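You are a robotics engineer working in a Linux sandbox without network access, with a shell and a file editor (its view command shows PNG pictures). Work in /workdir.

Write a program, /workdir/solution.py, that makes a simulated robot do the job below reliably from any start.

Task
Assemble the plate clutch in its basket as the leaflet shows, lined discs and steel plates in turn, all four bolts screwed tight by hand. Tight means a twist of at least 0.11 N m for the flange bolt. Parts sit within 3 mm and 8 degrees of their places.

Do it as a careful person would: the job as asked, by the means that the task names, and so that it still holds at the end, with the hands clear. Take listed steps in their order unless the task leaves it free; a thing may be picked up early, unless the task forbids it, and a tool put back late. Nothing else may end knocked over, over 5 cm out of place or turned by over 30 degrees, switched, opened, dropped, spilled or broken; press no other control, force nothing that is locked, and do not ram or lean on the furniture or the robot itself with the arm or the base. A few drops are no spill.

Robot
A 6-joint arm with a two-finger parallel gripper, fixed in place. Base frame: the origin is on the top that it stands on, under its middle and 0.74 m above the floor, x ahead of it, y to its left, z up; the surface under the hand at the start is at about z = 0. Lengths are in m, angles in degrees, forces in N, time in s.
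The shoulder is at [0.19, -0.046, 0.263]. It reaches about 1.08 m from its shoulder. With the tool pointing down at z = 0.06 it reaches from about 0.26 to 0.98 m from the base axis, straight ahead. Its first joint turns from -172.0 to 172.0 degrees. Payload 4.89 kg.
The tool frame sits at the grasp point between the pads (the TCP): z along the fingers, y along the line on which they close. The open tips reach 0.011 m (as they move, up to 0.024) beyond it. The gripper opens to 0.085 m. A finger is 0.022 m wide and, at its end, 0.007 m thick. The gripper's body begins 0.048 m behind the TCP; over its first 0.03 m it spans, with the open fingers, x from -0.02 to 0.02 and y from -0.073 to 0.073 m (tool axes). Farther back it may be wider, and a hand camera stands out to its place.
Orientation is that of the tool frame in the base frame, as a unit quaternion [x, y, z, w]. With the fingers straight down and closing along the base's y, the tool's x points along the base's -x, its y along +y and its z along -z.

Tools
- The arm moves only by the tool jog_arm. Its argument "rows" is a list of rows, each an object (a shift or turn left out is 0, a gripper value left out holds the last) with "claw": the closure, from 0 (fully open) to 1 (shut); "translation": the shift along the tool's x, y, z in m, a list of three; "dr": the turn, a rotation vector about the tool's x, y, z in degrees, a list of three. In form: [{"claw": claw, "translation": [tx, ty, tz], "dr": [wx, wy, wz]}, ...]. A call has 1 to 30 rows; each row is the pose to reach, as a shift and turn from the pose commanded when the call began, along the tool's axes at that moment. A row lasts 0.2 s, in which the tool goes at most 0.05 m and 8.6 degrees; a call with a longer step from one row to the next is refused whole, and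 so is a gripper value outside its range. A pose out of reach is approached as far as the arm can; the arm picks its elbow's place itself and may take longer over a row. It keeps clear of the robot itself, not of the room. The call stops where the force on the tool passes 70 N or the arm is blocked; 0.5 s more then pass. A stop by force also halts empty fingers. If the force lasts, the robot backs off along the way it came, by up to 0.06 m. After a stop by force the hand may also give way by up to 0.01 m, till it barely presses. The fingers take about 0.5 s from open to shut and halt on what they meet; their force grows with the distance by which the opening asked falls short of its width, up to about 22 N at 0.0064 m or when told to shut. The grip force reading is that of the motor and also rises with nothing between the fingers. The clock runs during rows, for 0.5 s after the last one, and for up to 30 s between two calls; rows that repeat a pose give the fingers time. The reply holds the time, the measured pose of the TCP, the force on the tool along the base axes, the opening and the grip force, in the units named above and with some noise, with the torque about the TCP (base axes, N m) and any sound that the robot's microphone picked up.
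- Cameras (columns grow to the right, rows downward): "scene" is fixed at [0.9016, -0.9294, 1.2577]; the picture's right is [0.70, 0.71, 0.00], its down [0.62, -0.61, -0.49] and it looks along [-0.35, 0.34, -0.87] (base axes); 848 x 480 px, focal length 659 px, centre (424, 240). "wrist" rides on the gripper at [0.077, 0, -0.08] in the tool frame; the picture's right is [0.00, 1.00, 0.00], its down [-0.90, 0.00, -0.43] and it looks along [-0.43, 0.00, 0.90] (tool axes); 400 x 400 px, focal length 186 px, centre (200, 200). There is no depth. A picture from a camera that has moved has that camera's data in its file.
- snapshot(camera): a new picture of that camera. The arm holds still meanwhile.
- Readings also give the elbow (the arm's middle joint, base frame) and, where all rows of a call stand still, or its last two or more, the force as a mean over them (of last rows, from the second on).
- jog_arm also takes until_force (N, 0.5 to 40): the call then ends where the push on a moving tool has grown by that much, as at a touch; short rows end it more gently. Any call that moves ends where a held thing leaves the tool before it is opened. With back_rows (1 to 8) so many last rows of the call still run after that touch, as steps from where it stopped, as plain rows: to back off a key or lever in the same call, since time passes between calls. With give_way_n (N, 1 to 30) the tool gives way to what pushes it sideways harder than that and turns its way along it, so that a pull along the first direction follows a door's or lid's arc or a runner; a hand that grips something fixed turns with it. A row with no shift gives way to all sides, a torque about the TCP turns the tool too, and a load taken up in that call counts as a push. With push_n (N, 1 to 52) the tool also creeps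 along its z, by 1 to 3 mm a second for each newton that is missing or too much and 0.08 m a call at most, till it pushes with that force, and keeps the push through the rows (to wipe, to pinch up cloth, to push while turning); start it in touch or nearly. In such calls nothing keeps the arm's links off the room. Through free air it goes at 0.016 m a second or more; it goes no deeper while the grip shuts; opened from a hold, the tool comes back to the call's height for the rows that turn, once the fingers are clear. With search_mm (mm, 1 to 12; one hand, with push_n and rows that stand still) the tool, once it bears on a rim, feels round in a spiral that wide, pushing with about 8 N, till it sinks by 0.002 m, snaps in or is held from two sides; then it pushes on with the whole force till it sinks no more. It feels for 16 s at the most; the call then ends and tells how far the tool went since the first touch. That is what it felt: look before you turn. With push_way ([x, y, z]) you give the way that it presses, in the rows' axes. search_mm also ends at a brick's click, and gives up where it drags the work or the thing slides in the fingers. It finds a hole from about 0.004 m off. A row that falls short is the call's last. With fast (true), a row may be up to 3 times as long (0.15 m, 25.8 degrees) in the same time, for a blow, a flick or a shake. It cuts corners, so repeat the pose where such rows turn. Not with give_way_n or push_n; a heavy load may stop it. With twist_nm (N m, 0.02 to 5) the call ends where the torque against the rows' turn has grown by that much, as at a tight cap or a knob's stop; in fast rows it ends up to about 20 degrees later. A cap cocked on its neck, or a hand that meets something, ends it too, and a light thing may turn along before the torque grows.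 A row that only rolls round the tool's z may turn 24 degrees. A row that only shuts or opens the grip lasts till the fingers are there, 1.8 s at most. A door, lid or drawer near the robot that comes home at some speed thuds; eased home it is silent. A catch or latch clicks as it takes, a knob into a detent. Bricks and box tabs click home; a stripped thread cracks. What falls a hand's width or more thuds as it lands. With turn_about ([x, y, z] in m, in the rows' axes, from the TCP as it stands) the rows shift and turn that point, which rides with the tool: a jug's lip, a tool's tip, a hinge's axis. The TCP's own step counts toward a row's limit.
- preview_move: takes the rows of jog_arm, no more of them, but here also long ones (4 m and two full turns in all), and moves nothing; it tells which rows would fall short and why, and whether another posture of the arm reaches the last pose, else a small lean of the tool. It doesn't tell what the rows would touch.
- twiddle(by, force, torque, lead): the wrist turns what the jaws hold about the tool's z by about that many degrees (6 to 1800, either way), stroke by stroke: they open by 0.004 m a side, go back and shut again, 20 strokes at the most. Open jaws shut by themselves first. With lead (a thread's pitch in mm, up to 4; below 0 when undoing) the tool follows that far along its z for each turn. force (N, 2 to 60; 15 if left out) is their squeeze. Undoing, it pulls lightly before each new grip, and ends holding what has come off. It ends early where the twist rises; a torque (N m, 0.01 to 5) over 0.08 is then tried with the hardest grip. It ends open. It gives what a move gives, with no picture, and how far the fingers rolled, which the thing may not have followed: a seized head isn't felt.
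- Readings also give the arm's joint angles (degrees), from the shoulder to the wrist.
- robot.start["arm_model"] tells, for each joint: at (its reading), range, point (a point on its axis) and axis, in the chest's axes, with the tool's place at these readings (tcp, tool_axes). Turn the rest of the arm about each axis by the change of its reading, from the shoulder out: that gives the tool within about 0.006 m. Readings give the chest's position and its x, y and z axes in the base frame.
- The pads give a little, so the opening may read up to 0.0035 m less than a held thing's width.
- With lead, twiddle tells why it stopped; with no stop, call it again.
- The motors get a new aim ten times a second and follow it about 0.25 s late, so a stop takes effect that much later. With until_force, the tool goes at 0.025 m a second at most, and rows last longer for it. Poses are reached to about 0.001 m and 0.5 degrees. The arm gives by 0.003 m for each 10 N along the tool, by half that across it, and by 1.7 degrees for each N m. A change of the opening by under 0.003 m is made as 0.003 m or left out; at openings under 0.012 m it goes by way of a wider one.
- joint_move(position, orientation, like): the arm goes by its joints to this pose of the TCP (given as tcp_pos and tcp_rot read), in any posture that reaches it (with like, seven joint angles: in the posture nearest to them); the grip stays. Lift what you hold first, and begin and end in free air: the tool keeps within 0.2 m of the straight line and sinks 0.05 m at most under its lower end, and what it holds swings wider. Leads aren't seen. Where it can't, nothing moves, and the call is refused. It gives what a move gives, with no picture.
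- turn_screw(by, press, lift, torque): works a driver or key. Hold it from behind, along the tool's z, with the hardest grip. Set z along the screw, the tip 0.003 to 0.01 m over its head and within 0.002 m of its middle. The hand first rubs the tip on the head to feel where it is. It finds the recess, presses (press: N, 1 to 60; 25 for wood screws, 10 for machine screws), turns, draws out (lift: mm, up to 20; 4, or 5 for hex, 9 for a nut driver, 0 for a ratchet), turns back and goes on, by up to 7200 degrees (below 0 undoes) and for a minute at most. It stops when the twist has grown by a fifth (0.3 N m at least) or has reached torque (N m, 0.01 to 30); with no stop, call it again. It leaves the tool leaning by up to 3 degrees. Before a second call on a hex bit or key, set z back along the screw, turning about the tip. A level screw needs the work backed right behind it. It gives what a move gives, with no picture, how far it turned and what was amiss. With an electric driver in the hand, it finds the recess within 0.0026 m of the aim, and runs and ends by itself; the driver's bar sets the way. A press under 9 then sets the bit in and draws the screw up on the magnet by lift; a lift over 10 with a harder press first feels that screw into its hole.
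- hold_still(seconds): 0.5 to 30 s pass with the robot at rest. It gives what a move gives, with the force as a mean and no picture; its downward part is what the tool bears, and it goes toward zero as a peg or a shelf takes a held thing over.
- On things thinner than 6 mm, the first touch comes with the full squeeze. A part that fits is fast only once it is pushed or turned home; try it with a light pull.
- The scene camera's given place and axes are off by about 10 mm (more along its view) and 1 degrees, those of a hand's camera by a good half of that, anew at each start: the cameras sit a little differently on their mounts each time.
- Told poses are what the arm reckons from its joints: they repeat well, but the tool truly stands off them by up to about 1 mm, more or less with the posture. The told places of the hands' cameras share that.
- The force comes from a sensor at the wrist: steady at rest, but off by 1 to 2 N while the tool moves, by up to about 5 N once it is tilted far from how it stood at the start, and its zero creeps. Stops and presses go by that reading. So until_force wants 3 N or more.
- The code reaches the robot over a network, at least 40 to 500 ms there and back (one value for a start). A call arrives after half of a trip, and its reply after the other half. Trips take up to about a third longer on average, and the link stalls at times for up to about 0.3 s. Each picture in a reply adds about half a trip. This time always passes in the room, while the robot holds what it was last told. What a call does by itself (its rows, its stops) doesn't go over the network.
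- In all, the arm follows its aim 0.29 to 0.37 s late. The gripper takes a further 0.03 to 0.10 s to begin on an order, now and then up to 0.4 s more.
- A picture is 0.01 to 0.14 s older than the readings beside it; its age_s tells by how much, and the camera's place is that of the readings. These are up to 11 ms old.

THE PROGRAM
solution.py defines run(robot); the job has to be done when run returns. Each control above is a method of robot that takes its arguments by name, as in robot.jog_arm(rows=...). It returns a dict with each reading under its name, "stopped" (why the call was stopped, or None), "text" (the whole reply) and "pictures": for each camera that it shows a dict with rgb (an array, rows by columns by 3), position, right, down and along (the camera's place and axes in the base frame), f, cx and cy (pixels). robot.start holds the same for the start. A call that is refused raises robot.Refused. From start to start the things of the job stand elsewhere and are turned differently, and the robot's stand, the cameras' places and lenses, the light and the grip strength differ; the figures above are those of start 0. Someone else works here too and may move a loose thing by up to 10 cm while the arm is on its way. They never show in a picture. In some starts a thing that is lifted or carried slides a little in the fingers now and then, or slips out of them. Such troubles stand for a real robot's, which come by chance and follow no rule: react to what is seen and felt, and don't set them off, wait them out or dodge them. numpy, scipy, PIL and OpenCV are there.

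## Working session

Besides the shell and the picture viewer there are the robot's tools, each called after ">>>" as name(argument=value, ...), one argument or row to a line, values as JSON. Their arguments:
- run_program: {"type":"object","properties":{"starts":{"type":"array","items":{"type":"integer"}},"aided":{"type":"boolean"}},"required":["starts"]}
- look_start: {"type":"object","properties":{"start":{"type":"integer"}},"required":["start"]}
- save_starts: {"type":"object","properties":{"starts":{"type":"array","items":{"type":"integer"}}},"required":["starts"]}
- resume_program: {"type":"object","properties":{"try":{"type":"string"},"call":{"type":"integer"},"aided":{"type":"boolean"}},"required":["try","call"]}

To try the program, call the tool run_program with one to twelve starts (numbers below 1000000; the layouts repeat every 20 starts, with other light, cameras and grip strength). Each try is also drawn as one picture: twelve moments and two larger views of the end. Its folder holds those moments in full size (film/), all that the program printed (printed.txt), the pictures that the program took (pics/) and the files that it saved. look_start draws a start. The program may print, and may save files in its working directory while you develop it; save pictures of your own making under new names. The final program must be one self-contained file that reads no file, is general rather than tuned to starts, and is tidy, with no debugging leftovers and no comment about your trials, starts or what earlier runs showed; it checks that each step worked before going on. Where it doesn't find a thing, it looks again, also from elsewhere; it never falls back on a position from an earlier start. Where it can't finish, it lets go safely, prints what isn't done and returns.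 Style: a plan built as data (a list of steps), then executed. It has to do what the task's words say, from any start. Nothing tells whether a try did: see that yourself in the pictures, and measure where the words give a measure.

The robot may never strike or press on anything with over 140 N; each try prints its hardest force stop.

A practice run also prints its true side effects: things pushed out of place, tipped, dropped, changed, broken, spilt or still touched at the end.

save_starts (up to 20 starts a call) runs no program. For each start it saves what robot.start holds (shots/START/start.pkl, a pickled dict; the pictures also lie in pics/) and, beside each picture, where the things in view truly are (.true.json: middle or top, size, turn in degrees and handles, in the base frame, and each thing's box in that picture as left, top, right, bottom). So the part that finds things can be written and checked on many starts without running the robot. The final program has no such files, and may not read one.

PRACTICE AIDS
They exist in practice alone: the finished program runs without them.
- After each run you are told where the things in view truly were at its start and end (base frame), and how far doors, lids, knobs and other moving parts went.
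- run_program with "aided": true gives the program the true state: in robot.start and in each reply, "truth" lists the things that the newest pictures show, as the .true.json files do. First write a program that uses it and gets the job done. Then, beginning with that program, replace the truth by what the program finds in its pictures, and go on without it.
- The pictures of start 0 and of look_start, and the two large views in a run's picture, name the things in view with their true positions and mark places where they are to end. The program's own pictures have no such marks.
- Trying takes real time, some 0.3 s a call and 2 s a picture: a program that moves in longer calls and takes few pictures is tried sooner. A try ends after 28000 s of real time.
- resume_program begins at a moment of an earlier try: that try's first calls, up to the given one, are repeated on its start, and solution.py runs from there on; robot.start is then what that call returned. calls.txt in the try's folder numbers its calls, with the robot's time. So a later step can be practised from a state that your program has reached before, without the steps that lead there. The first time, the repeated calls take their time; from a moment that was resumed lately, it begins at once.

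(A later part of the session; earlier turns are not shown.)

```bash
cd /workdir; wc -l src/*; cat src/a_head.py src/b_parts.py
```

```text
  141 src/a_head.py
  151 src/b_parts.py
  298 src/c_see.py
  225 src/d_arm.py
  276 src/e_bench.py
  129 src/f_grasp.py
  481 src/g_job.py
   53 src/h_plan.py
 1754 total
"""Assembles the plate clutch: washer, splined centre, discs and plates in turn, push piece, cover, springs, bolts.

The scene camera finds the board. The hand camera is calibrated on the basket and then measures every part by
fitting its known edges. Lengths are in m and angles in degrees. The pose of a part is [x, y, z, yaw, pitch, roll]
of its middle in the base frame.
"""
from contextlib import suppress
from dataclasses import dataclass
from functools import cache, cached_property
from itertools import product

import cv2
import numpy as np
from scipy.optimize import least_squares
from scipy.spatial.transform import Rotation as Rot

X, Y, Z, YAW, PITCH, ROLL = range(6)
UP = np.array([0.0, 0.0, 1.0])


# ---------------------------------------------------------------- geometry

def heading(angle):
    """The level unit vector that points at this angle."""
    return np.array([np.cos(np.radians(angle)), np.sin(np.radians(angle)), 0.0])


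def unit(vector):
    return vector / (np.linalg.norm(vector) + 1e-12)


def bearing(vector):
    return float(np.degrees(np.arctan2(vector[1], vector[0])))


def wrap(angle, period=360.0):
    return (angle + period / 2) % period - period / 2


def apart(a, b):
    """The level distance between two points or poses."""
    return float(np.hypot(a[X] - b[X], a[Y] - b[Y]))


def axes_of(pose):
    return Rot.from_euler('ZYX', pose[YAW:], degrees=True)


def placed(points, pose):
    """Points of a part, in the base frame."""
    return np.asarray(points) @ axes_of(pose).as_matrix().T + pose[:3]


@dataclass(frozen=True, eq=False)
class Frame:
    """The place and axes of the tool or of a part."""
    place: np.ndarray
    axes: Rot

    @staticmethod
    def of(pose):
        return Frame(np.array(pose[:3], float), axes_of(pose))

    @staticmethod
    def tool(place, side, lean=0.0):
        """Fingers down, the hand camera toward the bearing `side`; a positive lean lays the wrist over to that side."""
        return Frame(np.array(place, float), Rot.from_euler('ZY', [side + 180.0, 180.0 - lean], degrees=True))

    @property
    def pose(self):
        (xx, _, _), (xy, _, _), (xz, yz, zz) = self.axes.as_matrix()
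        return np.append(self.place, np.degrees([np.arctan2(xy, xx), np.arctan2(-xz, np.hypot(xx, xy)),
                                                 np.arctan2(yz, zz)]))

    @property
    def side(self):
        return bearing(self.axes.apply([0, 1, 0])) + 90.0

    @property
    def tilt(self):
        """How far its z axis is off the vertical."""
        return float(np.degrees(np.arccos(min(1.0, abs(self.axes.apply(UP)[Z])))))

    def __mul__(self, other):
        return Frame(self.apply(other.place), self.axes * other.axes)

    def inv(self):
        return Frame(-self.axes.inv().apply(self.place), self.axes.inv())

    def apply(self, points):
        return self.axes.apply(points) + self.place

    def shifted(self, shift):
        return Frame(self.place + shift, self.axes)

    def at_height(self, z):
        return self.shifted((z - self.place[Z]) * UP)

    def turned(self, angle):
        return Frame(self.place, Rot.from_euler('z', angle, degrees=True) * self.axes)

    def toward(self, other, share):
        return Frame(self.place + share * (other.place - self.place),
                     self.axes * Rot.from_rotvec(share * (self.axes.inv() * other.axes).as_rotvec()))

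    def angle_to(self, other):
        return float(np.degrees((self.axes.inv() * other.axes).magnitude()))


def fingertip(width):
    """How far the fingertips reach beyond the TCP at this opening."""
    return float(np.sqrt(0.0576 ** 2 - (width / 2 - 0.0054) ** 2) - 0.0331)


def box(xs, ys, zs):
    return np.array(list(product(xs, ys, zs)), float)


def gripper_hulls(width):
    """The corners of convex pieces that make up the gripper, in the tool frame."""
    end, gap = fingertip(width), width / 2
    pad = box((-0.011, 0.011), (gap, gap + 0.007), (end,))
    back = box((-0.011, 0.011), (gap, gap + 0.014), (end - 0.012, end - 0.038))
    inner = [box((-0.0195, 0.0195), (gap + 0.001, gap + 0.014), (end - 0.039,)),
             box((-0.0195, 0.0195), (0.006, 0.022), (-0.078,))]
    outer = [box((-0.0135, 0.0135), (gap + 0.01, gap + 0.03), (end - 0.044,)),
             box((-0.0135, 0.0135), (0.04, 0.048 + 0.6 * gap), (-0.065, -0.078))]
    pieces = [np.vstack(piece) for piece in ([pad, back], inner, outer)]
    body = np.vstack([box((-0.02, 0.02), (-0.035, 0.035), (-0.048,)), box((-0.038, 0.038), (-0.038, 0.038), (-0.08,))])
    return pieces + [piece * [1, -1, 1] for piece in pieces] + [body]


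@cache
def hand_points(width):
    """Points all over the gripper, its camera and the wrist, in the tool frame."""
    hulls = gripper_hulls(width) + [box((0.03, 0.1), (-0.045, 0.045), (-0.06, -0.1)),
                                    box((-0.042, 0.042), (-0.042, 0.042), (-0.1, -0.3))]
    between = [hull[:, None] * share + hull * (1 - share) for hull in hulls for share in (0.25, 0.5)]
    return np.unique(np.vstack([points.reshape(-1, 3) for points in between]).round(4), axis=0)


# ---------------------------------------------------------------- the parts

def arc(radius, z, start=0.0, end=360.0, at=(0.0, 0.0)):
    """Edge points (place and direction) along a level arc."""
    count = max(2, round(np.radians(end - start) * np.sqrt(radius / 0.0005)))
    angle = np.radians(start + (np.arange(count) + 0.5) * (end - start) / count)
    cos, sin = np.cos(angle), np.sin(angle)
    return np.column_stack([at[0] + radius * cos, at[1] + radius * sin, 0 * cos + z, -sin, cos, 0 * cos])


def line(start, end, count):
    """Edge points (place and direction) along a straight line."""
    start, way = np.array(start, float), np.subtract(end, start)
    places = start + np.outer((np.arange(count) + 0.5) / count, way)
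    return np.hstack([places, np.tile(way / np.linalg.norm(way), (count, 1))])


def sides(inner, outer, half_width, z, count=2):
    """Both sides of a radial bar or slot."""
    return np.vstack([line((inner, y, z), (outer, y, z), count) for y in (-half_width, half_width)])


def around(count, *edges, phase=0.0):
    """Copies of the edges, evenly spaced round the axis."""
    flat = np.vstack(edges).reshape(-1, 3)
    turns = [Rot.from_euler('z', phase + 360.0 * k / count, degrees=True) for k in range(count)]
    return np.vstack([turn.apply(flat).reshape(-1, 6) for turn in turns])


@dataclass(frozen=True, eq=False)
class Flat:
    """A part that is known by the sharp edges of its upper faces."""
    name: str
    edges: np.ndarray
    period: float           # it looks the same after this turn
    bore: float
    radius: float
    height: float
    profile: tuple = ()     # (inner radius, outer radius, top) of each step, if it is not just a ring

    @property
    def turning(self):
        """The entries of its pose that tell its turn: none for a plain round part."""
        return (YAW,) if self.period < 360 else ()

    def turns(self, span, step):
        return np.arange(-span, span + step / 2, step) if self.turning else (0.0,)


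@dataclass(frozen=True, eq=False)
class Turned:
    """A small round part that is known by its colour and its silhouette."""
    name: str
    steps: tuple            # (bottom, top, radius) of each cylinder
    colour: str
    shade: int              # -1 if it is darker than the board, 1 if it is lighter
    pitches: tuple          # at which it can rest on a level surface

    @cached_property
    def rims(self):
        angles = np.radians(np.arange(0, 360, 22.5))
        return np.array([[(radius * np.cos(angle), radius * np.sin(angle), z) for z in ends for angle in angles]
                         for *ends, radius in self.steps])

    @property
    def height(self):
        return 2 * self.steps[-1][1]

    @property
    def centroid(self):
        """The middle of its silhouette from the side, along its axis."""
        bottom, top, radius = np.transpose(self.steps)
        return float(np.average((bottom + top) / 2, weights=(top - bottom) * radius))

    def drop(self, pitch):
        """How far its lowest point lies under its middle."""
        return float(-placed(self.rims, [0, 0, 0, 0, pitch, 0])[..., Z].min())


def solid(x, y, half_x, half_y, top, yaw=0.0):
    """An upright block that stands on the table."""
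    return np.array([x, y, top, yaw, half_x, half_y, 0.0, -1.0])


def cylinder(place, radius, top, bore=0.0):
    """An upright solid that is round, and hollow if it has a bore."""
    return np.array([place[X], place[Y], top, 0.0, 0.0, 0.0, radius, bore or -1.0])


def beside(points, solids):
    """How far each point lies beside each solid, in plan (below 0 inside)."""
    x, y, _, yaw, half_x, half_y, radius, bore = np.transpose(solids)
    dx, dy = points[..., X, None] - x, points[..., Y, None] - y
    cos, sin = np.cos(np.radians(yaw)), np.sin(np.radians(yaw))
    u, v = abs(dx * cos + dy * sin) - half_x, abs(dy * cos - dx * sin) - half_y
    outside = np.hypot(np.maximum(u, 0), np.maximum(v, 0)) + np.minimum(np.maximum(u, v), 0) - radius
    return np.maximum(outside, bore - np.hypot(dx, dy))


def gaps(points, solids):
    """How far each point is from the nearest solid (below 0 inside)."""
    level, above = beside(points, solids), points[..., Z, None] - solids[:, Z]
    return (np.hypot(np.maximum(level, 0), np.maximum(above, 0)) + np.minimum(np.maximum(level, above), 0)).min(axis=-1)


# The board and its fittings, measured from the basket's axis along the board's edges.
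BOARD_TOP = 0.012
BOARD = solid(0.078, 0.015, 0.17, 0.43, BOARD_TOP)
STANDS = [(x, y) for x in (-0.01, 0.16) for y in (-0.355, -0.211, 0.211, 0.355) if x < 0 or y < 0.3]
STAND_TOP = 0.024
RIDGE = solid(0.2, 0.035, 0.024, 0.004, 0.02)
POST_CIRCLE, SHAFT_TOP, CENTRE_RIM = 0.0265, 0.0677, 0.074
POST_BEARINGS = (135.0, 225.0, 45.0, 315.0)     # those come first that a level hand gets at worst
LEDGES = [BOARD, solid(0, 0, 0.074, 0.074, 0.022), solid(0.026, 0.11, 0.093, 0.011, 0.027),
          solid(0.2, 0.105, 0.012, 0.012, 0.0265), cylinder((0, 0), 0.067, 0.0455), cylinder((0, 0), 0.0105, SHAFT_TOP),
          cylinder((0, 0), 0.067, 0.081, 0.0625)]
FITTINGS = (LEDGES[1:] + [RIDGE, cylinder((0, 0), 0.074, 0.044)]
            + [cylinder((x, -0.11), 0.0045, 0.022) for x in (-0.067, -0.019, 0.029, 0.077)]
            + [solid(*(0.052 * heading(angle))[:2] + stand, 0.014, 0.0055, STAND_TOP, angle)
               for stand in STANDS for angle in (60, 180, 300)])

POST_END = np.vstack([arc(radius, 0.02, at=(POST_CIRCLE, 0)) for radius in (0.0027, 0.00465)])
BASKET = Flat('basket', np.vstack([around(8, arc(0.063, 0.08, 9, 36), arc(0.0664, 0.08, 9, 36)),
                                   around(8, arc(0.0035, 0.0455, at=(0.04, 0))),
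                                   arc(0.003, SHAFT_TOP), arc(0.008, SHAFT_TOP)]), 45.0, 0.0, 0.073, 0.082)
WASHER = Flat('centre washer', np.vstack([arc(0.019, 0.0), arc(0.011, 0.0)]), 360.0, 0.011, 0.019, 0.002)
CENTRE = Flat('splined centre', np.vstack([arc(0.0598, -0.0164), arc(0.039, 0.0057), arc(0.042, 0.0057),
                                           arc(0.0136, -0.0025), around(4, POST_END, phase=45.0)]),
              90.0, 0.0, 0.06, 0.04, ((0, 0.06, -0.016), (0.039, 0.0455, 0.006), (0, 0.0136, -0.0025)))
DISC = Flat('lined disc', np.vstack([arc(0.0464, 0.0005), around(24, sides(0.05, 0.056, 0.0011, 0.001, 1)),
                                     around(8, arc(0.06, 0.0005, 8, 37), sides(0.061, 0.066, 0.006, 0.0005),
                                            line((0.066, -0.005, 0.0005), (0.066, 0.005, 0.0005), 3))]),
            45.0, 0.0464, 0.0665, 0.003)
PLATE = Flat('steel plate', np.vstack([arc(0.0597, 0.0003), around(20, arc(0.0455, 0.0, -3, 3), arc(0.0425, 0.0, 6, 12),
                                                                   sides(0.043, 0.045, 0.0033, 0.0, 1))]),
             18.0, 0.0425, 0.06, 0.002)
COVER = Flat('spring cover', np.vstack([arc(0.0598, -0.001), arc(0.0496, 0.0045), arc(0.0105, 0.014), arc(0.005, 0.014),
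                                        around(4, arc(0.0085, 0.0045, at=(POST_CIRCLE, 0)), phase=45.0),
                                        around(4, sides(0.017, 0.044, 0.0013, 0.006, 5))]),
             90.0, 0.0, 0.06, 0.029, ((0, 0.06, -0.001), (0, 0.05, 0.006), (0, 0.0105, 0.0145)))
PUSH_PIECE = Turned('push piece', ((-0.0175, -0.0055, 0.00275), (-0.0055, -0.0025, 0.009), (-0.0025, 0.0175, 0.005)),
                    'grey', -1, (0.0, 103.0, 63.0, 180.0))
SPRING = Turned('spring', ((-0.015, 0.015, 0.008),), 'blue', 0, (0.0, 90.0))
BOLT = Turned('flange bolt', ((-0.013, 0.001, 0.003), (0.001, 0.003, 0.009), (0.003, 0.013, 0.007)),
              'grey', 1, (0.0, 106.0, 67.0, 180.0))
PLATE_EDGE = Flat('steel plate', arc(0.0597, 0.0003), 360.0, 0.0, 0.06, 0.002)     # its teeth are hidden once it is in
WHOLE_CLUTCH = Turned('clutch', ((0.03, 0.082, 0.068), (0.082, 0.108, 0.036)), 'grey', 0, ())
KIT = {WASHER: 1, CENTRE: 1, DISC: 4, PLATE: 3, PUSH_PIECE: 1, COVER: 1, SPRING: 4, BOLT: 4}
SOCKETS = {BOLT: [(x, 0.11, 0.026) for x in (-0.047, 0.001, 0.049, 0.097)], PUSH_PIECE: [(0.2, 0.105, 0.032)]}
```

```bash
cd /workdir; cat src/c_see.py src/d_arm.py
```

```text
# ---------------------------------------------------------------- pictures

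def sample(image, pixels):
    """The image's values at these pixels (an array of any shape that ends in column, row)."""
    grid = np.asarray(pixels, np.float32).reshape(-1, pixels.shape[-2], 2)
    values = cv2.remap(image, grid, None, cv2.INTER_LINEAR, borderMode=cv2.BORDER_CONSTANT)
    return values.reshape(pixels.shape[:-1] + image.shape[2:])


def disc(radius):
    return cv2.getStructuringElement(cv2.MORPH_ELLIPSE, (2 * round(radius) + 1,) * 2)


def slopes(image):
    return (cv2.Scharr(image, cv2.CV_32F, 1, 0, scale=1 / 32), cv2.Scharr(image, cv2.CV_32F, 0, 1, scale=1 / 32))


def edge_field(image, faint):
    """Per pixel: cosine and sine of twice the direction across the edge there, fading out on faint edges."""
    du, dv = slopes(image)
    uu, vv, uv = (du * du).sum(-1), (dv * dv).sum(-1), (du * dv).sum(-1)
    return np.dstack([uu - vv, 2 * uv]) / (uu + vv + faint ** 2)[..., None]


class View:
    """A picture and its camera. `mount` corrects the camera's told place and turn, `white` its colour cast."""

    def __init__(self, picture, hand=None, mount=(0.0,) * 6, white=(1.0, 1.0, 1.0)):
        self.picture, self.hand = picture, hand
        self.rgb = np.asarray(picture['rgb'], np.float32) / np.asarray(white, np.float32)
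        self.remount(mount)

    def remount(self, mount):
        told = Rot.from_matrix(np.column_stack([self.picture[key] for key in ('right', 'down', 'along')]))
        self.position = np.asarray(self.picture['position']) + told.apply(np.array(mount[:3]))
        self.axes = (told * Rot.from_rotvec(np.array(mount[3:]))).as_matrix()

    def project(self, points):
        seen = (points - self.position) @ self.axes
        centre = np.array([self.picture['cx'], self.picture['cy']]) - 0.5
        return seen[..., :2] / np.maximum(seen[..., 2:], 0.005) * self.picture['f'] + centre

    def ground(self, pixels, z):
        """The points at height z that these pixels show."""
        flat = (np.asarray(pixels, float) + 0.5 - [self.picture['cx'], self.picture['cy']]) / self.picture['f']
        rays = np.concatenate([flat, np.ones_like(flat[..., :1])], axis=-1) @ self.axes.T
        return self.position + rays * (z - self.position[Z]) / rays[..., 2:]

    def trace(self, edges, pose):
        """The pixels of a part's edge points and the unit normals there."""
        pixels = self.project(placed(edges[:, :3], pose))
        way = self.project(placed(edges[:, :3] + 1e-4 * edges[:, 3:], pose)) - pixels
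        return pixels, way[:, ::-1] * [1, -1] / (np.linalg.norm(way, axis=1, keepdims=True) + 1e-12)

    @cached_property
    def clear(self):
        """1 where the picture shows the room, 0 on the gripper and the border."""
        mask = np.pad(np.ones(np.subtract(self.rgb.shape[:2], 6), np.float32), 3)
        if self.hand is not None:
            tool, width = self.hand
            for hull in gripper_hulls(width):
                corners = np.rint(self.project(tool.apply(hull))).astype(np.int32)
                cv2.fillConvexPoly(mask, cv2.convexHull(corners), 0.0)
        return cv2.erode(mask, np.ones((3, 3), np.uint8))

    @cached_property
    def tones(self):
        """Brightness and two colour differences on a logarithmic scale, so that shade matters little."""
        red, green, blue = np.moveaxis(np.log(cv2.GaussianBlur(self.rgb, (0, 0), 0.6) + 20), -1, 0)
        return np.dstack([(red + green + blue) / 3, red - blue, green - (red + blue) / 2])

    @cached_property
    def tone_slopes(self):
        return slopes(self.tones)

    @cached_property
    def edges(self):
        return edge_field(self.tones, 0.02)

    @cached_property
    def colours(self):
        """How surely each pixel is grey metal, blue paint, the green table, or bare (table or board)."""
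        red, green, blue = np.moveaxis(cv2.GaussianBlur(self.rgb, (0, 0), 0.6), -1, 0)
        total = red + green + blue + 30
        warm, leafy = (red - blue) / total, (green - (red + blue) / 2) / total
        tint = np.hypot(np.where(warm > 0, warm, 0.6 * warm), 1.8 * leafy)
        paint = cv2.morphologyEx(np.clip((-warm - 0.04 - np.maximum(leafy, 0)) / 0.15, 0, 1), cv2.MORPH_CLOSE, disc(2))
        wood = np.minimum((warm - 0.05) / 0.05, (0.06 - abs(leafy)) / 0.02)
        table = np.clip((leafy - 0.02) / 0.03, 0, 1) * (green > red)
        return dict(blue=paint, grey=np.clip((0.115 - tint) / 0.08, 0, 1) * (1 - cv2.dilate(paint, disc(3))),
                    green=table, bare=np.clip(np.maximum(wood, table), 0, 1))

    @cached_property
    def bulk(self):
        """1 on and next to whatever is too big to be a small part."""
        size = 0.0135 * self.picture['f'] / self.position[Z]
        filled = ((self.colours['bare'] < 0.5) & (self.colours['blue'] < 0.3)).astype(np.uint8)
        return cv2.dilate(cv2.morphologyEx(filled, cv2.MORPH_OPEN, disc(size)), disc(2))

    def shows(self, point):
        return bool(sample(self.clear, self.project(np.reshape(point[:3], (1, 3))))[0] > 0.99)

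    def brightness(self, edges, pose):
        return sample(self.tones[..., 0], self.project(placed(edges[:, :3], pose)))

    def agreement(self, part, pose, shifts):
        """For each shift of the pose: how well each edge point is borne out, and whether it is in sight."""
        normals = self.trace(part.edges, pose)[1]
        pixels = self.project(placed(part.edges[:, :3], pose) + shifts[:, None])
        double = np.column_stack([normals[:, 0] ** 2 - normals[:, 1] ** 2, 2 * normals[:, 0] * normals[:, 1]])
        return (sample(self.edges, pixels) * double).sum(-1), sample(self.clear, pixels) > 0.99

    def match(self, part, pose, reach):
        """The edge points in sight, with the nearby strong edge of the picture, its normal and a weight."""
        pixels, normals = self.trace(part.edges, pose)
        steps = np.arange(-reach, reach + 0.01, 0.125)
        probes = pixels[:, None] + steps[:, None] * normals[:, None]
        du, dv = (sample(slope, probes) for slope in self.tone_slopes)
        strength = np.linalg.norm(du * normals[:, None, :1] + dv * normals[:, None, 1:], axis=-1)
        strength = cv2.GaussianBlur(strength, (17, 1), 3.0)
        peaks = (strength[:, 1:-1] >= strength[:, :-2]) & (strength[:, 1:-1] > strength[:, 2:])
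        best = 1 + np.argmax(peaks * strength[:, 1:-1] * np.exp(-(steps[1:-1] / reach) ** 2), axis=1)
        rows = np.arange(len(pixels))
        keep = peaks.any(axis=1) & (sample(self.clear, probes).min(axis=1) > 0.99)
        weights = strength[rows, best] / np.hypot(strength[rows, best], 0.04)
        return part.edges[keep, :3], probes[rows, best][keep], normals[keep], weights[keep]


def score(part, pose, views, shifts=np.zeros((1, 3))):
    """How well the views bear a flat part out (about 0 not at all, 1 fully), for each shift of the pose."""
    results = [view.agreement(part, pose, shifts) for view in views]
    total = sum((good * seen).sum(axis=1) for good, seen in results)
    return total / np.maximum(sum(seen.sum(axis=1) for _, seen in results), 0.5 * len(part.edges))


def misfit(marks, views, pose):
    """Weighted distances in pixels between a part's edge points and the edges that they were matched with."""
    return np.concatenate([((view.project(placed(points, pose)) - pixels) * normals).sum(axis=1) * weights
                           for view, (points, pixels, normals, weights) in zip(views, marks)])


def fit(part, pose, views, free, reaches=(3.0, 2.0, 1.5)):
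    """Refines the entries `free` of the pose until the part's edges lie on those in the views."""
    pose, free = np.array(pose, float), list(free)
    units = np.array([0.001, 0.001, 0.001, 1.0, 1.0, 1.0])[free]
    for reach in reaches:
        marks = [view.match(part, pose, reach) for view in views]

        def moved(change):
            result = pose.copy()
            result[free] += change * units
            return result

        pose = moved(least_squares(lambda change: np.append(misfit(marks, views, moved(change)), 0.1 * change),
                                   np.zeros(len(free)), loss='cauchy', f_scale=reach / 4, ftol=1e-4, max_nfev=12).x)
    return pose


def scan(part, pose, views, span, step, yaws=(0.0,), heights=(0.0,)):
    """The best pose on a grid round the given one, and its score."""
    ticks = np.arange(-span, span + step / 2, step)
    shifts = box(ticks, ticks, heights)
    best = (-np.inf, pose)
    for yaw in yaws:
        turned = pose + [0, 0, 0, yaw, 0, 0]
        scores = score(part, turned, views, shifts)
        if scores.max() > best[0]:
            best = (scores.max(), turned + [*shifts[scores.argmax()], 0, 0, 0])
    return best[1], float(best[0])


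def plainer(part, level, tilted, views):
    """The level pose, unless the tilted one explains the views clearly better."""
    return tilted if score(part, tilted, views) > score(part, level, views) + 0.04 else level


class Patch:
    """The pixels of one view round a small part, to be compared with its silhouette."""

    def __init__(self, view, point, colour, hidden):
        self.view = view
        self.scale = view.picture['f'] / ((point[:3] - view.position) @ view.axes[:, 2])
        spread = view.project(point[:3] + box(*[(-0.021, 0.021)] * 3))
        (left, top), (right, bottom) = np.clip([spread.min(axis=0), spread.max(axis=0)], 0, 399).astype(int)
        stride = max(1, round(0.0011 * self.scale))
        rows, columns = (grid.ravel() for grid in np.mgrid[top:bottom + 1:stride, left:right + 1:stride])
        self.pixels = np.column_stack([columns, rows]).astype(np.float32)
        self.colour = view.colours[colour][rows, columns]
        self.known = (view.clear * (1 - hidden))[rows, columns]
        self.tone, self.bare = view.tones[rows, columns, 0], view.colours['bare'][rows, columns]

    def shade(self):
        """How much lighter the coloured pixels are than the bare ones, on a logarithmic scale."""
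        inner, outer = self.colour * self.known > 0.7, self.bare * self.known > 0.7
        return np.median(self.tone[inner]) - np.median(self.tone[outer]) if inner.any() and outer.any() else 0.0

    def outside(self, part, pose, floor):
        """How many pixels each pixel lies outside the silhouette of what stands over the floor."""
        rims = placed(part.rims, pose)
        rims[..., Z] = np.maximum(rims[..., Z], floor)
        corners = self.view.project(rims).astype(np.float32)
        angles = np.radians(bearing(corners[-1, -1] - corners[0, 15]) + np.arange(0, 360, 22.5))
        ways = np.array([np.cos(angles), np.sin(angles)], np.float32)
        along = ways.T @ self.pixels.T
        return np.min([(along - limit[:, None]).max(axis=0) for limit in (corners @ ways).max(axis=1)], axis=0)

    def misfit(self, part, pose, floor):
        drawn = 0.5 - 0.5 * np.tanh(self.outside(part, pose, floor) / 1.2)
        return (drawn - self.colour) * self.known

    def in_sight(self, part, pose, floor):
        """The share of the silhouette that nothing hides."""
        inside = self.outside(part, pose, floor) < 0
        return float(self.known @ inside / (inside.sum() + 1))

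    def overlap(self, part, pose, floor):
        """What the silhouette and the colour near it have in common, and what they cover together."""
        outside = self.outside(part, pose, floor)
        drawn, near = 0.5 - 0.5 * np.tanh(outside / 1.2), outside < 0.004 * self.scale
        return np.array([np.minimum(drawn, self.colour) @ self.known,
                         np.maximum(drawn, self.colour * near) @ self.known + 0.25 * drawn @ (1 - self.known)])


def likeness(part, pose, patches, floor):
    """How well the patches bear a small part out (0 not at all, about 0.9 fully)."""
    common, together = sum(patch.overlap(part, pose, floor) for patch in patches)
    return float(common / (together + 5.0))


def fit_silhouette(part, pose, patches, floor, free):
    """Refines the entries `free` of a small part's pose. Returns the pose and what is left unexplained."""
    free, units = list(free), np.array([0.001, 0.001, 0.001, 4.0, 4.0, 4.0])
    stiffness = np.array([0.05, 0.05, 1.5, 0.05, 4.0, 0.05])

    def moved(change):
        result = np.array(pose, float)
        result[free] += change * units[free]
        return result

    def residual(change):
        return np.concatenate([patch.misfit(part, moved(change), floor) for patch in patches] + [change * stiffness[free]])

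    def slope(change):
        here = residual(change)
        return np.column_stack([(residual(change + 0.2 * way) - here) / 0.2 for way in np.eye(len(free))])

    result = least_squares(residual, np.zeros(len(free)), slope, ftol=2e-3, max_nfev=10, x_scale=3.0)
    return moved(result.x), float(result.cost)


def calibrate(views, basket):
    """The hand camera's mount and the basket's pose, from views of the empty basket from several sides."""
    marks = []
    for view in views:
        pose = scan(BASKET, basket, [view], 0.021, 0.0015, heights=np.arange(-0.015, 0.016, 0.003))[0]
        pose = scan(BASKET, pose, [view], 0.002, 0.0005, np.arange(-6, 6.1, 1.0), (-0.0015, 0, 0.0015))[0]
        marks.append(view.match(BASKET, fit(BASKET, pose, [view], (X, Y, Z, YAW)), 1.5))

    def apply(change):
        for view in views:
            view.remount(0.001 * change[3:] * [1, 1, 1, 5, 5, 5])
        return basket + [0.001 * change[0], 0.001 * change[1], 0, change[2], 0, 0]

    change = np.zeros(9)
    for spread in (2.0, 0.5, 0.3):
        change = least_squares(lambda c: np.append(misfit(marks, views, apply(c)), 0.05 * c), change,
                               loss='cauchy', f_scale=spread, ftol=1e-5).x
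        pose = apply(change)
        marks = [view.match(BASKET, pose, 1.5) for view in views]
    return 0.001 * change[3:] * [1, 1, 1, 5, 5, 5], pose


def find_board(view):
    """The basket's rough pose, its yaw being the board's, and a score: a red plate on a wooden oblong on green."""
    step = 0.008
    xs, ys = np.arange(-0.8, 1.6, step), np.arange(-1.6, 1.6, step)
    pixels = view.project(box(xs, ys, (BOARD_TOP,)).reshape(len(xs), len(ys), 3))
    red, green, blue = np.moveaxis(sample(cv2.GaussianBlur(view.rgb, (0, 0), 1.0), pixels), -1, 0)
    scale = sample(view.clear, pixels) / (red + green + 10)
    wood = np.clip((red - green) * scale / 0.1, -1, 1)
    paint = np.clip(((red - 2 * green + blue) * scale - 0.08) / 0.1, 0, 1)
    ticks = np.arange(-70, 71) * step
    grid = box(ticks, ticks, (0,)).reshape(len(ticks), -1, 3)
    radius = np.linalg.norm(grid, axis=-1)
    rim, middle = (radius > 0.06) & (radius < 0.09), radius < 0.035
    plate = cv2.filter2D(paint, -1, rim / rim.sum() - middle / middle.sum())
    best = (-np.inf, None)
    for yaw in np.arange(0.0, 360.0, 2.0):
        outside = beside(grid @ Rot.from_euler('z', yaw, degrees=True).as_matrix(), [BOARD])[..., 0]
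        inner, border = (outside < 0) & (outside > -0.03), (outside > 0) & (outside < 0.03)
        scores = np.sqrt(np.maximum(cv2.filter2D(wood, -1, inner / inner.sum() - border / border.sum()), 0)
                         * np.maximum(plate, 0))
        i, j = np.unravel_index(scores.argmax(), scores.shape)
        if scores[i, j] > best[0]:
            best = (float(scores[i, j]), np.array([xs[i], ys[j], 0.0, wrap(yaw), 0.0, 0.0]))
    return best[1], best[0]


# ---------------------------------------------------------------- the arm

OPEN = 0.085
CRUISE = 0.165              # the TCP's height for crossing the bench
CAMERA_OFFSET = 0.077
ROW_SHIFT, ROW_TURN, ROW_ROLL = 0.045, 8.2, 23.9
WRIST_LIMIT = 165.0
COLUMN = np.array([0.06, 0.0, 0.0])     # on the axis of the first joint


class Trouble(Exception):
    """Something did not go as planned; the step may be tried again."""


class Slip(Trouble):
    """The part has left the fingers."""


def claw(width):
    return float(np.clip(1 - width / OPEN, 0, 1))


class Arm:
    """Moves the tool through frames given in the base frame, and keeps the latest reading."""

    def __init__(self, robot):
        self.robot, self.reading = robot, robot.start
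        self.aim = self.tool

    @property
    def tool(self):
        return Frame(np.array(self.reading['tcp_pos'], float), Rot.from_quat(self.reading['tcp_rot']))

    @property
    def width(self):
        return float(self.reading['width'])

    @property
    def wrist(self):
        return float(self.reading['joint angles'][-1])

    def row(self, frame, width=None):
        change = self.aim.inv() * frame
        row = dict(translation=change.place.tolist(), dr=change.axes.as_rotvec(degrees=True).tolist())
        return row if width is None else dict(row, claw=claw(width))

    def jog(self, rows, **options):
        """Runs the rows and keeps track of the commanded pose. Returns why they were stopped, if they were."""
        start = self.aim
        end = start * Frame(np.array(rows[-1].get('translation', [0.0] * 3)),
                            Rot.from_rotvec(rows[-1].get('dr', [0.0] * 3), degrees=True))
        self.reading = self.robot.jog_arm(rows=rows, **options)
        stopped, way = self.reading['stopped'], end.place - start.place
        if stopped and "row's line" in self.reading['text']:
            self.aim = start.toward(end, (self.tool.place - start.place) @ way / max(way @ way, 1e-12))
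        elif stopped or 'push_n' in options:
            self.aim = self.tool
        elif 'out of reach' in self.reading['text']:
            self.aim = self.tool
            raise Trouble('the arm fell short of a pose')
        else:
            self.aim = end
        if stopped and 'left the tool' in stopped:
            raise Slip('the part slipped out of the fingers')
        return stopped

    def move(self, *stops, width=None, step=ROW_SHIFT, settle=0):
        """Goes through free air by these frames. Once it has settled for some rows, it reckons from where it stands."""
        path = [self.aim]
        for stop in stops:
            last = path[-1]
            count = int(np.ceil(max(np.linalg.norm(stop.place - last.place) / step, last.angle_to(stop) / ROW_TURN) - 0.02))
            if count and len(path) > 1 and unit(last.place - path[-2].place) @ unit(stop.place - last.place) < 0.7:
                path.append(last)
            path += [last.toward(stop, (k + 1) / count) for k in range(count)]
        path = (path[1:] or [stops[-1]]) + [stops[-1]] * settle
        while path:
            count = next((k for k, frame in enumerate(path) if k == 30 or self.aim.angle_to(frame) > 170), len(path))
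            stopped = self.jog([self.row(frame, width) for frame in path[:count]])
            if stopped:
                raise Trouble(f'the arm was stopped ({stopped})')
            path = path[count:]
        if settle:
            self.aim = self.tool

    def may_reach(self, target):
        """A quick guess at `reaches`: the wrist keeps off the arm's column and within its range."""
        least = np.interp(target.place[Z], (0.06, 0.12, 0.15, 0.19), (0.283, 0.258, 0.232, 0.215))
        return apart(target.apply([0, 0, -0.24]), COLUMN) > least and self.way_round(target) is not None

    def way_round(self, target):
        """The turn about the vertical that leads to the target within the wrist's range, or None."""
        def shoulder(place):
            arm = place - COLUMN
            return bearing(arm) - np.degrees(np.arcsin(min(1.0, 0.133 / np.hypot(*arm[:2]))))

        def wrist_place(frame):
            return frame.apply([0, 0, -0.24])

        wrist = self.wrist + wrap(shoulder(wrist_place(target)) - shoulder(wrist_place(self.aim)))
        end = wrap(wrist - (target.side - self.aim.side))
        return wrist - end if abs(end) <= WRIST_LIMIT + 5 else None

    def route(self, target, height=CRUISE):
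        """The stops on the way to the target: up, across with the fingers pointing down, and down again."""
        turn = self.way_round(target)
        if turn is None:
            raise Trouble('the wrist cannot turn that far')
        start, end = (frame.at_height(max(frame.place[Z], height)) for frame in (self.aim, target))
        shares = np.linspace(0, 1, 2 + int(abs(turn) / 60))
        across = [Frame.tool(start.toward(end, share).place, start.side + share * turn) for share in shares]
        return [start] + across[start.tilt < 30:len(across) - (end.tilt < 30)] + [end, target]

    def travel(self, target, width=None, height=CRUISE):
        """Crosses the bench to the target, changing the opening only once it is up."""
        first, *rest = self.route(target, height)
        if width is not None and self.aim.place[Z] < height - 0.03:
            self.move(first)
        self.move(first, *rest, width=width, settle=2)

    def reaches(self, target):
        rows = [self.row(frame) for frame in self.route(target)]
        for last, row in zip(rows, rows[1:]):
            turn = np.array(row['dr'])
            row['dr'] = min(turn, turn - 360 * unit(turn), key=lambda same: np.linalg.norm(same - last['dr'])).tolist()
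        return 'fall short' not in self.robot.preview_move(rows=rows)['text']

    def lower(self, target, step, force):
        """Goes straight down to the target in steps of this length. Returns whether it met something on the way."""
        above = target.at_height(self.aim.place[Z])
        if apart(above.place, self.aim.place) > 0.0006 or above.angle_to(self.aim) > 1.0:
            self.move(above)
        while self.aim.place[Z] > target.place[Z] + 0.0003:
            start = target.at_height(self.aim.place[Z])
            count = int(np.ceil((start.place[Z] - target.place[Z]) / step))
            rows = [self.row(start.toward(target, (k + 1) / count)) for k in range(min(count, 30))]
            if self.jog(rows, until_force=force):
                return True
            if count <= 30:
                break
        return False

    def rise(self, height=CRUISE):
        """Goes straight up, slowly at first."""
        self.move(self.aim.at_height(max(height, self.aim.place[Z])), step=0.025)

    def grip(self, *widths):
        """Moves the fingers to these openings in turn. A part that they only nudge on the way has not slipped."""
        for width in widths:
            try:
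                self.jog([dict(claw=claw(width))] * 2)
            except Slip:
                self.jog([dict(claw=claw(width))] * 2)

    def spread(self, width):
        """Moves the fingers to this opening while their tips stay at one height."""
        widths = np.linspace(min(self.width, OPEN), width, 4)[[1, 2, 3, 3]]
        self.jog([self.row(self.aim.shifted((fingertip(step) - fingertip(min(self.width, OPEN))) * UP), step)
                  for step in widths])

    def let_go(self, width):
        """Lets go by moving the fingers to this opening. Their tips come no lower."""
        if width < self.width:
            with suppress(Slip):
                self.spread(width)
        if abs(self.width - width) > 0.003:
            self.grip(width)

    def press(self, force, **options):
        """Presses straight down with this force."""
        self.jog([dict(translation=[0, 0, 0])] * 5, push_n=force, push_way=self.aim.axes.inv().apply(-UP).tolist(),
                 **options)


class Eyes:
    """The hand camera."""

    def __init__(self, arm):
        self.arm, self.mount, self.white = arm, np.zeros(6), np.ones(3)

    def snap(self):
        picture = self.arm.robot.snapshot(camera='wrist')['pictures']['wrist']
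        return View(picture, (self.arm.tool, self.arm.width), self.mount, self.white)

    def look(self, frame, width=None):
        """A picture from this frame of the tool, which has to be clear of everything on the bench."""
        self.arm.travel(frame, width, min(CRUISE, max(frame.place[Z], 0.14)))
        return self.snap()

    def look_down(self, point, height, side=0.0, width=None):
        """A picture with the camera as nearly over the point as the arm can get, and the TCP at this height."""
        out = (point[:3] - CAMERA_OFFSET * heading(side) - COLUMN) * [1, 1, 0]
        place = COLUMN + unit(out) * max(np.linalg.norm(out), 0.265) + height * UP
        return self.look(Frame.tool(place, side), width)

    def find_basket(self):
        """Finds the board from afar, then calibrates the camera's mount and colours on the empty basket."""
        arm = self.arm
        arm.move(arm.aim.at_height(max(arm.aim.place[Z], 0.36)), width=OPEN)
        basket, sureness = find_board(View(arm.robot.start['pictures']['scene']))
        for angle in (0, -45, 45, -90, 90):
            if sureness > 0.25:
                break
            wrist = self.look(Frame.tool(0.45 * heading(angle) + 0.42 * UP, angle + 90.0))
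            scene = View(arm.robot.snapshot(camera='scene')['pictures']['scene'])
            basket, sureness = max(find_board(wrist), find_board(scene), key=lambda found: found[1])
        else:
            raise Trouble('the board with the basket is not to be seen')
        ahead = basket[YAW]
        arm.move(*arm.route(Frame.tool(placed([0.03, 0, 0.33], basket), ahead + 180.0), 0.33))
        views = [self.look(Frame.tool(placed([0.03, 0, 0.21], basket), ahead + 180.0))]
        basket = scan(BASKET, basket, views, 0.06, 0.002, heights=np.arange(-0.012, 0.013, 0.006))[0] * [1, 1, 0, 1, 1, 1]
        for side, back, height in ((180, 0.0, 0.115), (90, 0.0, 0.115), (0, 0.0, 0.115), (0, 0.04, 0.14)):
            frame = Frame.tool(basket[:3] - back * heading(ahead + side) + height * UP, ahead + side)
            arm.move(*arm.route(frame, 0.115), settle=1)
            views.append(self.snap())
        self.mount, basket = calibrate(views, basket)
        if score(BASKET, basket, views)[0] < 0.5:
            raise Trouble('the basket does not look as it should')
        floor = placed(np.vstack([arc(radius, 0.045)[:, :3] for radius in (0.022, 0.028, 0.033)]), basket)
        grey = np.median(np.vstack([sample(view.rgb, view.project(floor)) for view in views[1:]]), axis=0)
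        self.white = grey / grey.mean()
        return basket
```

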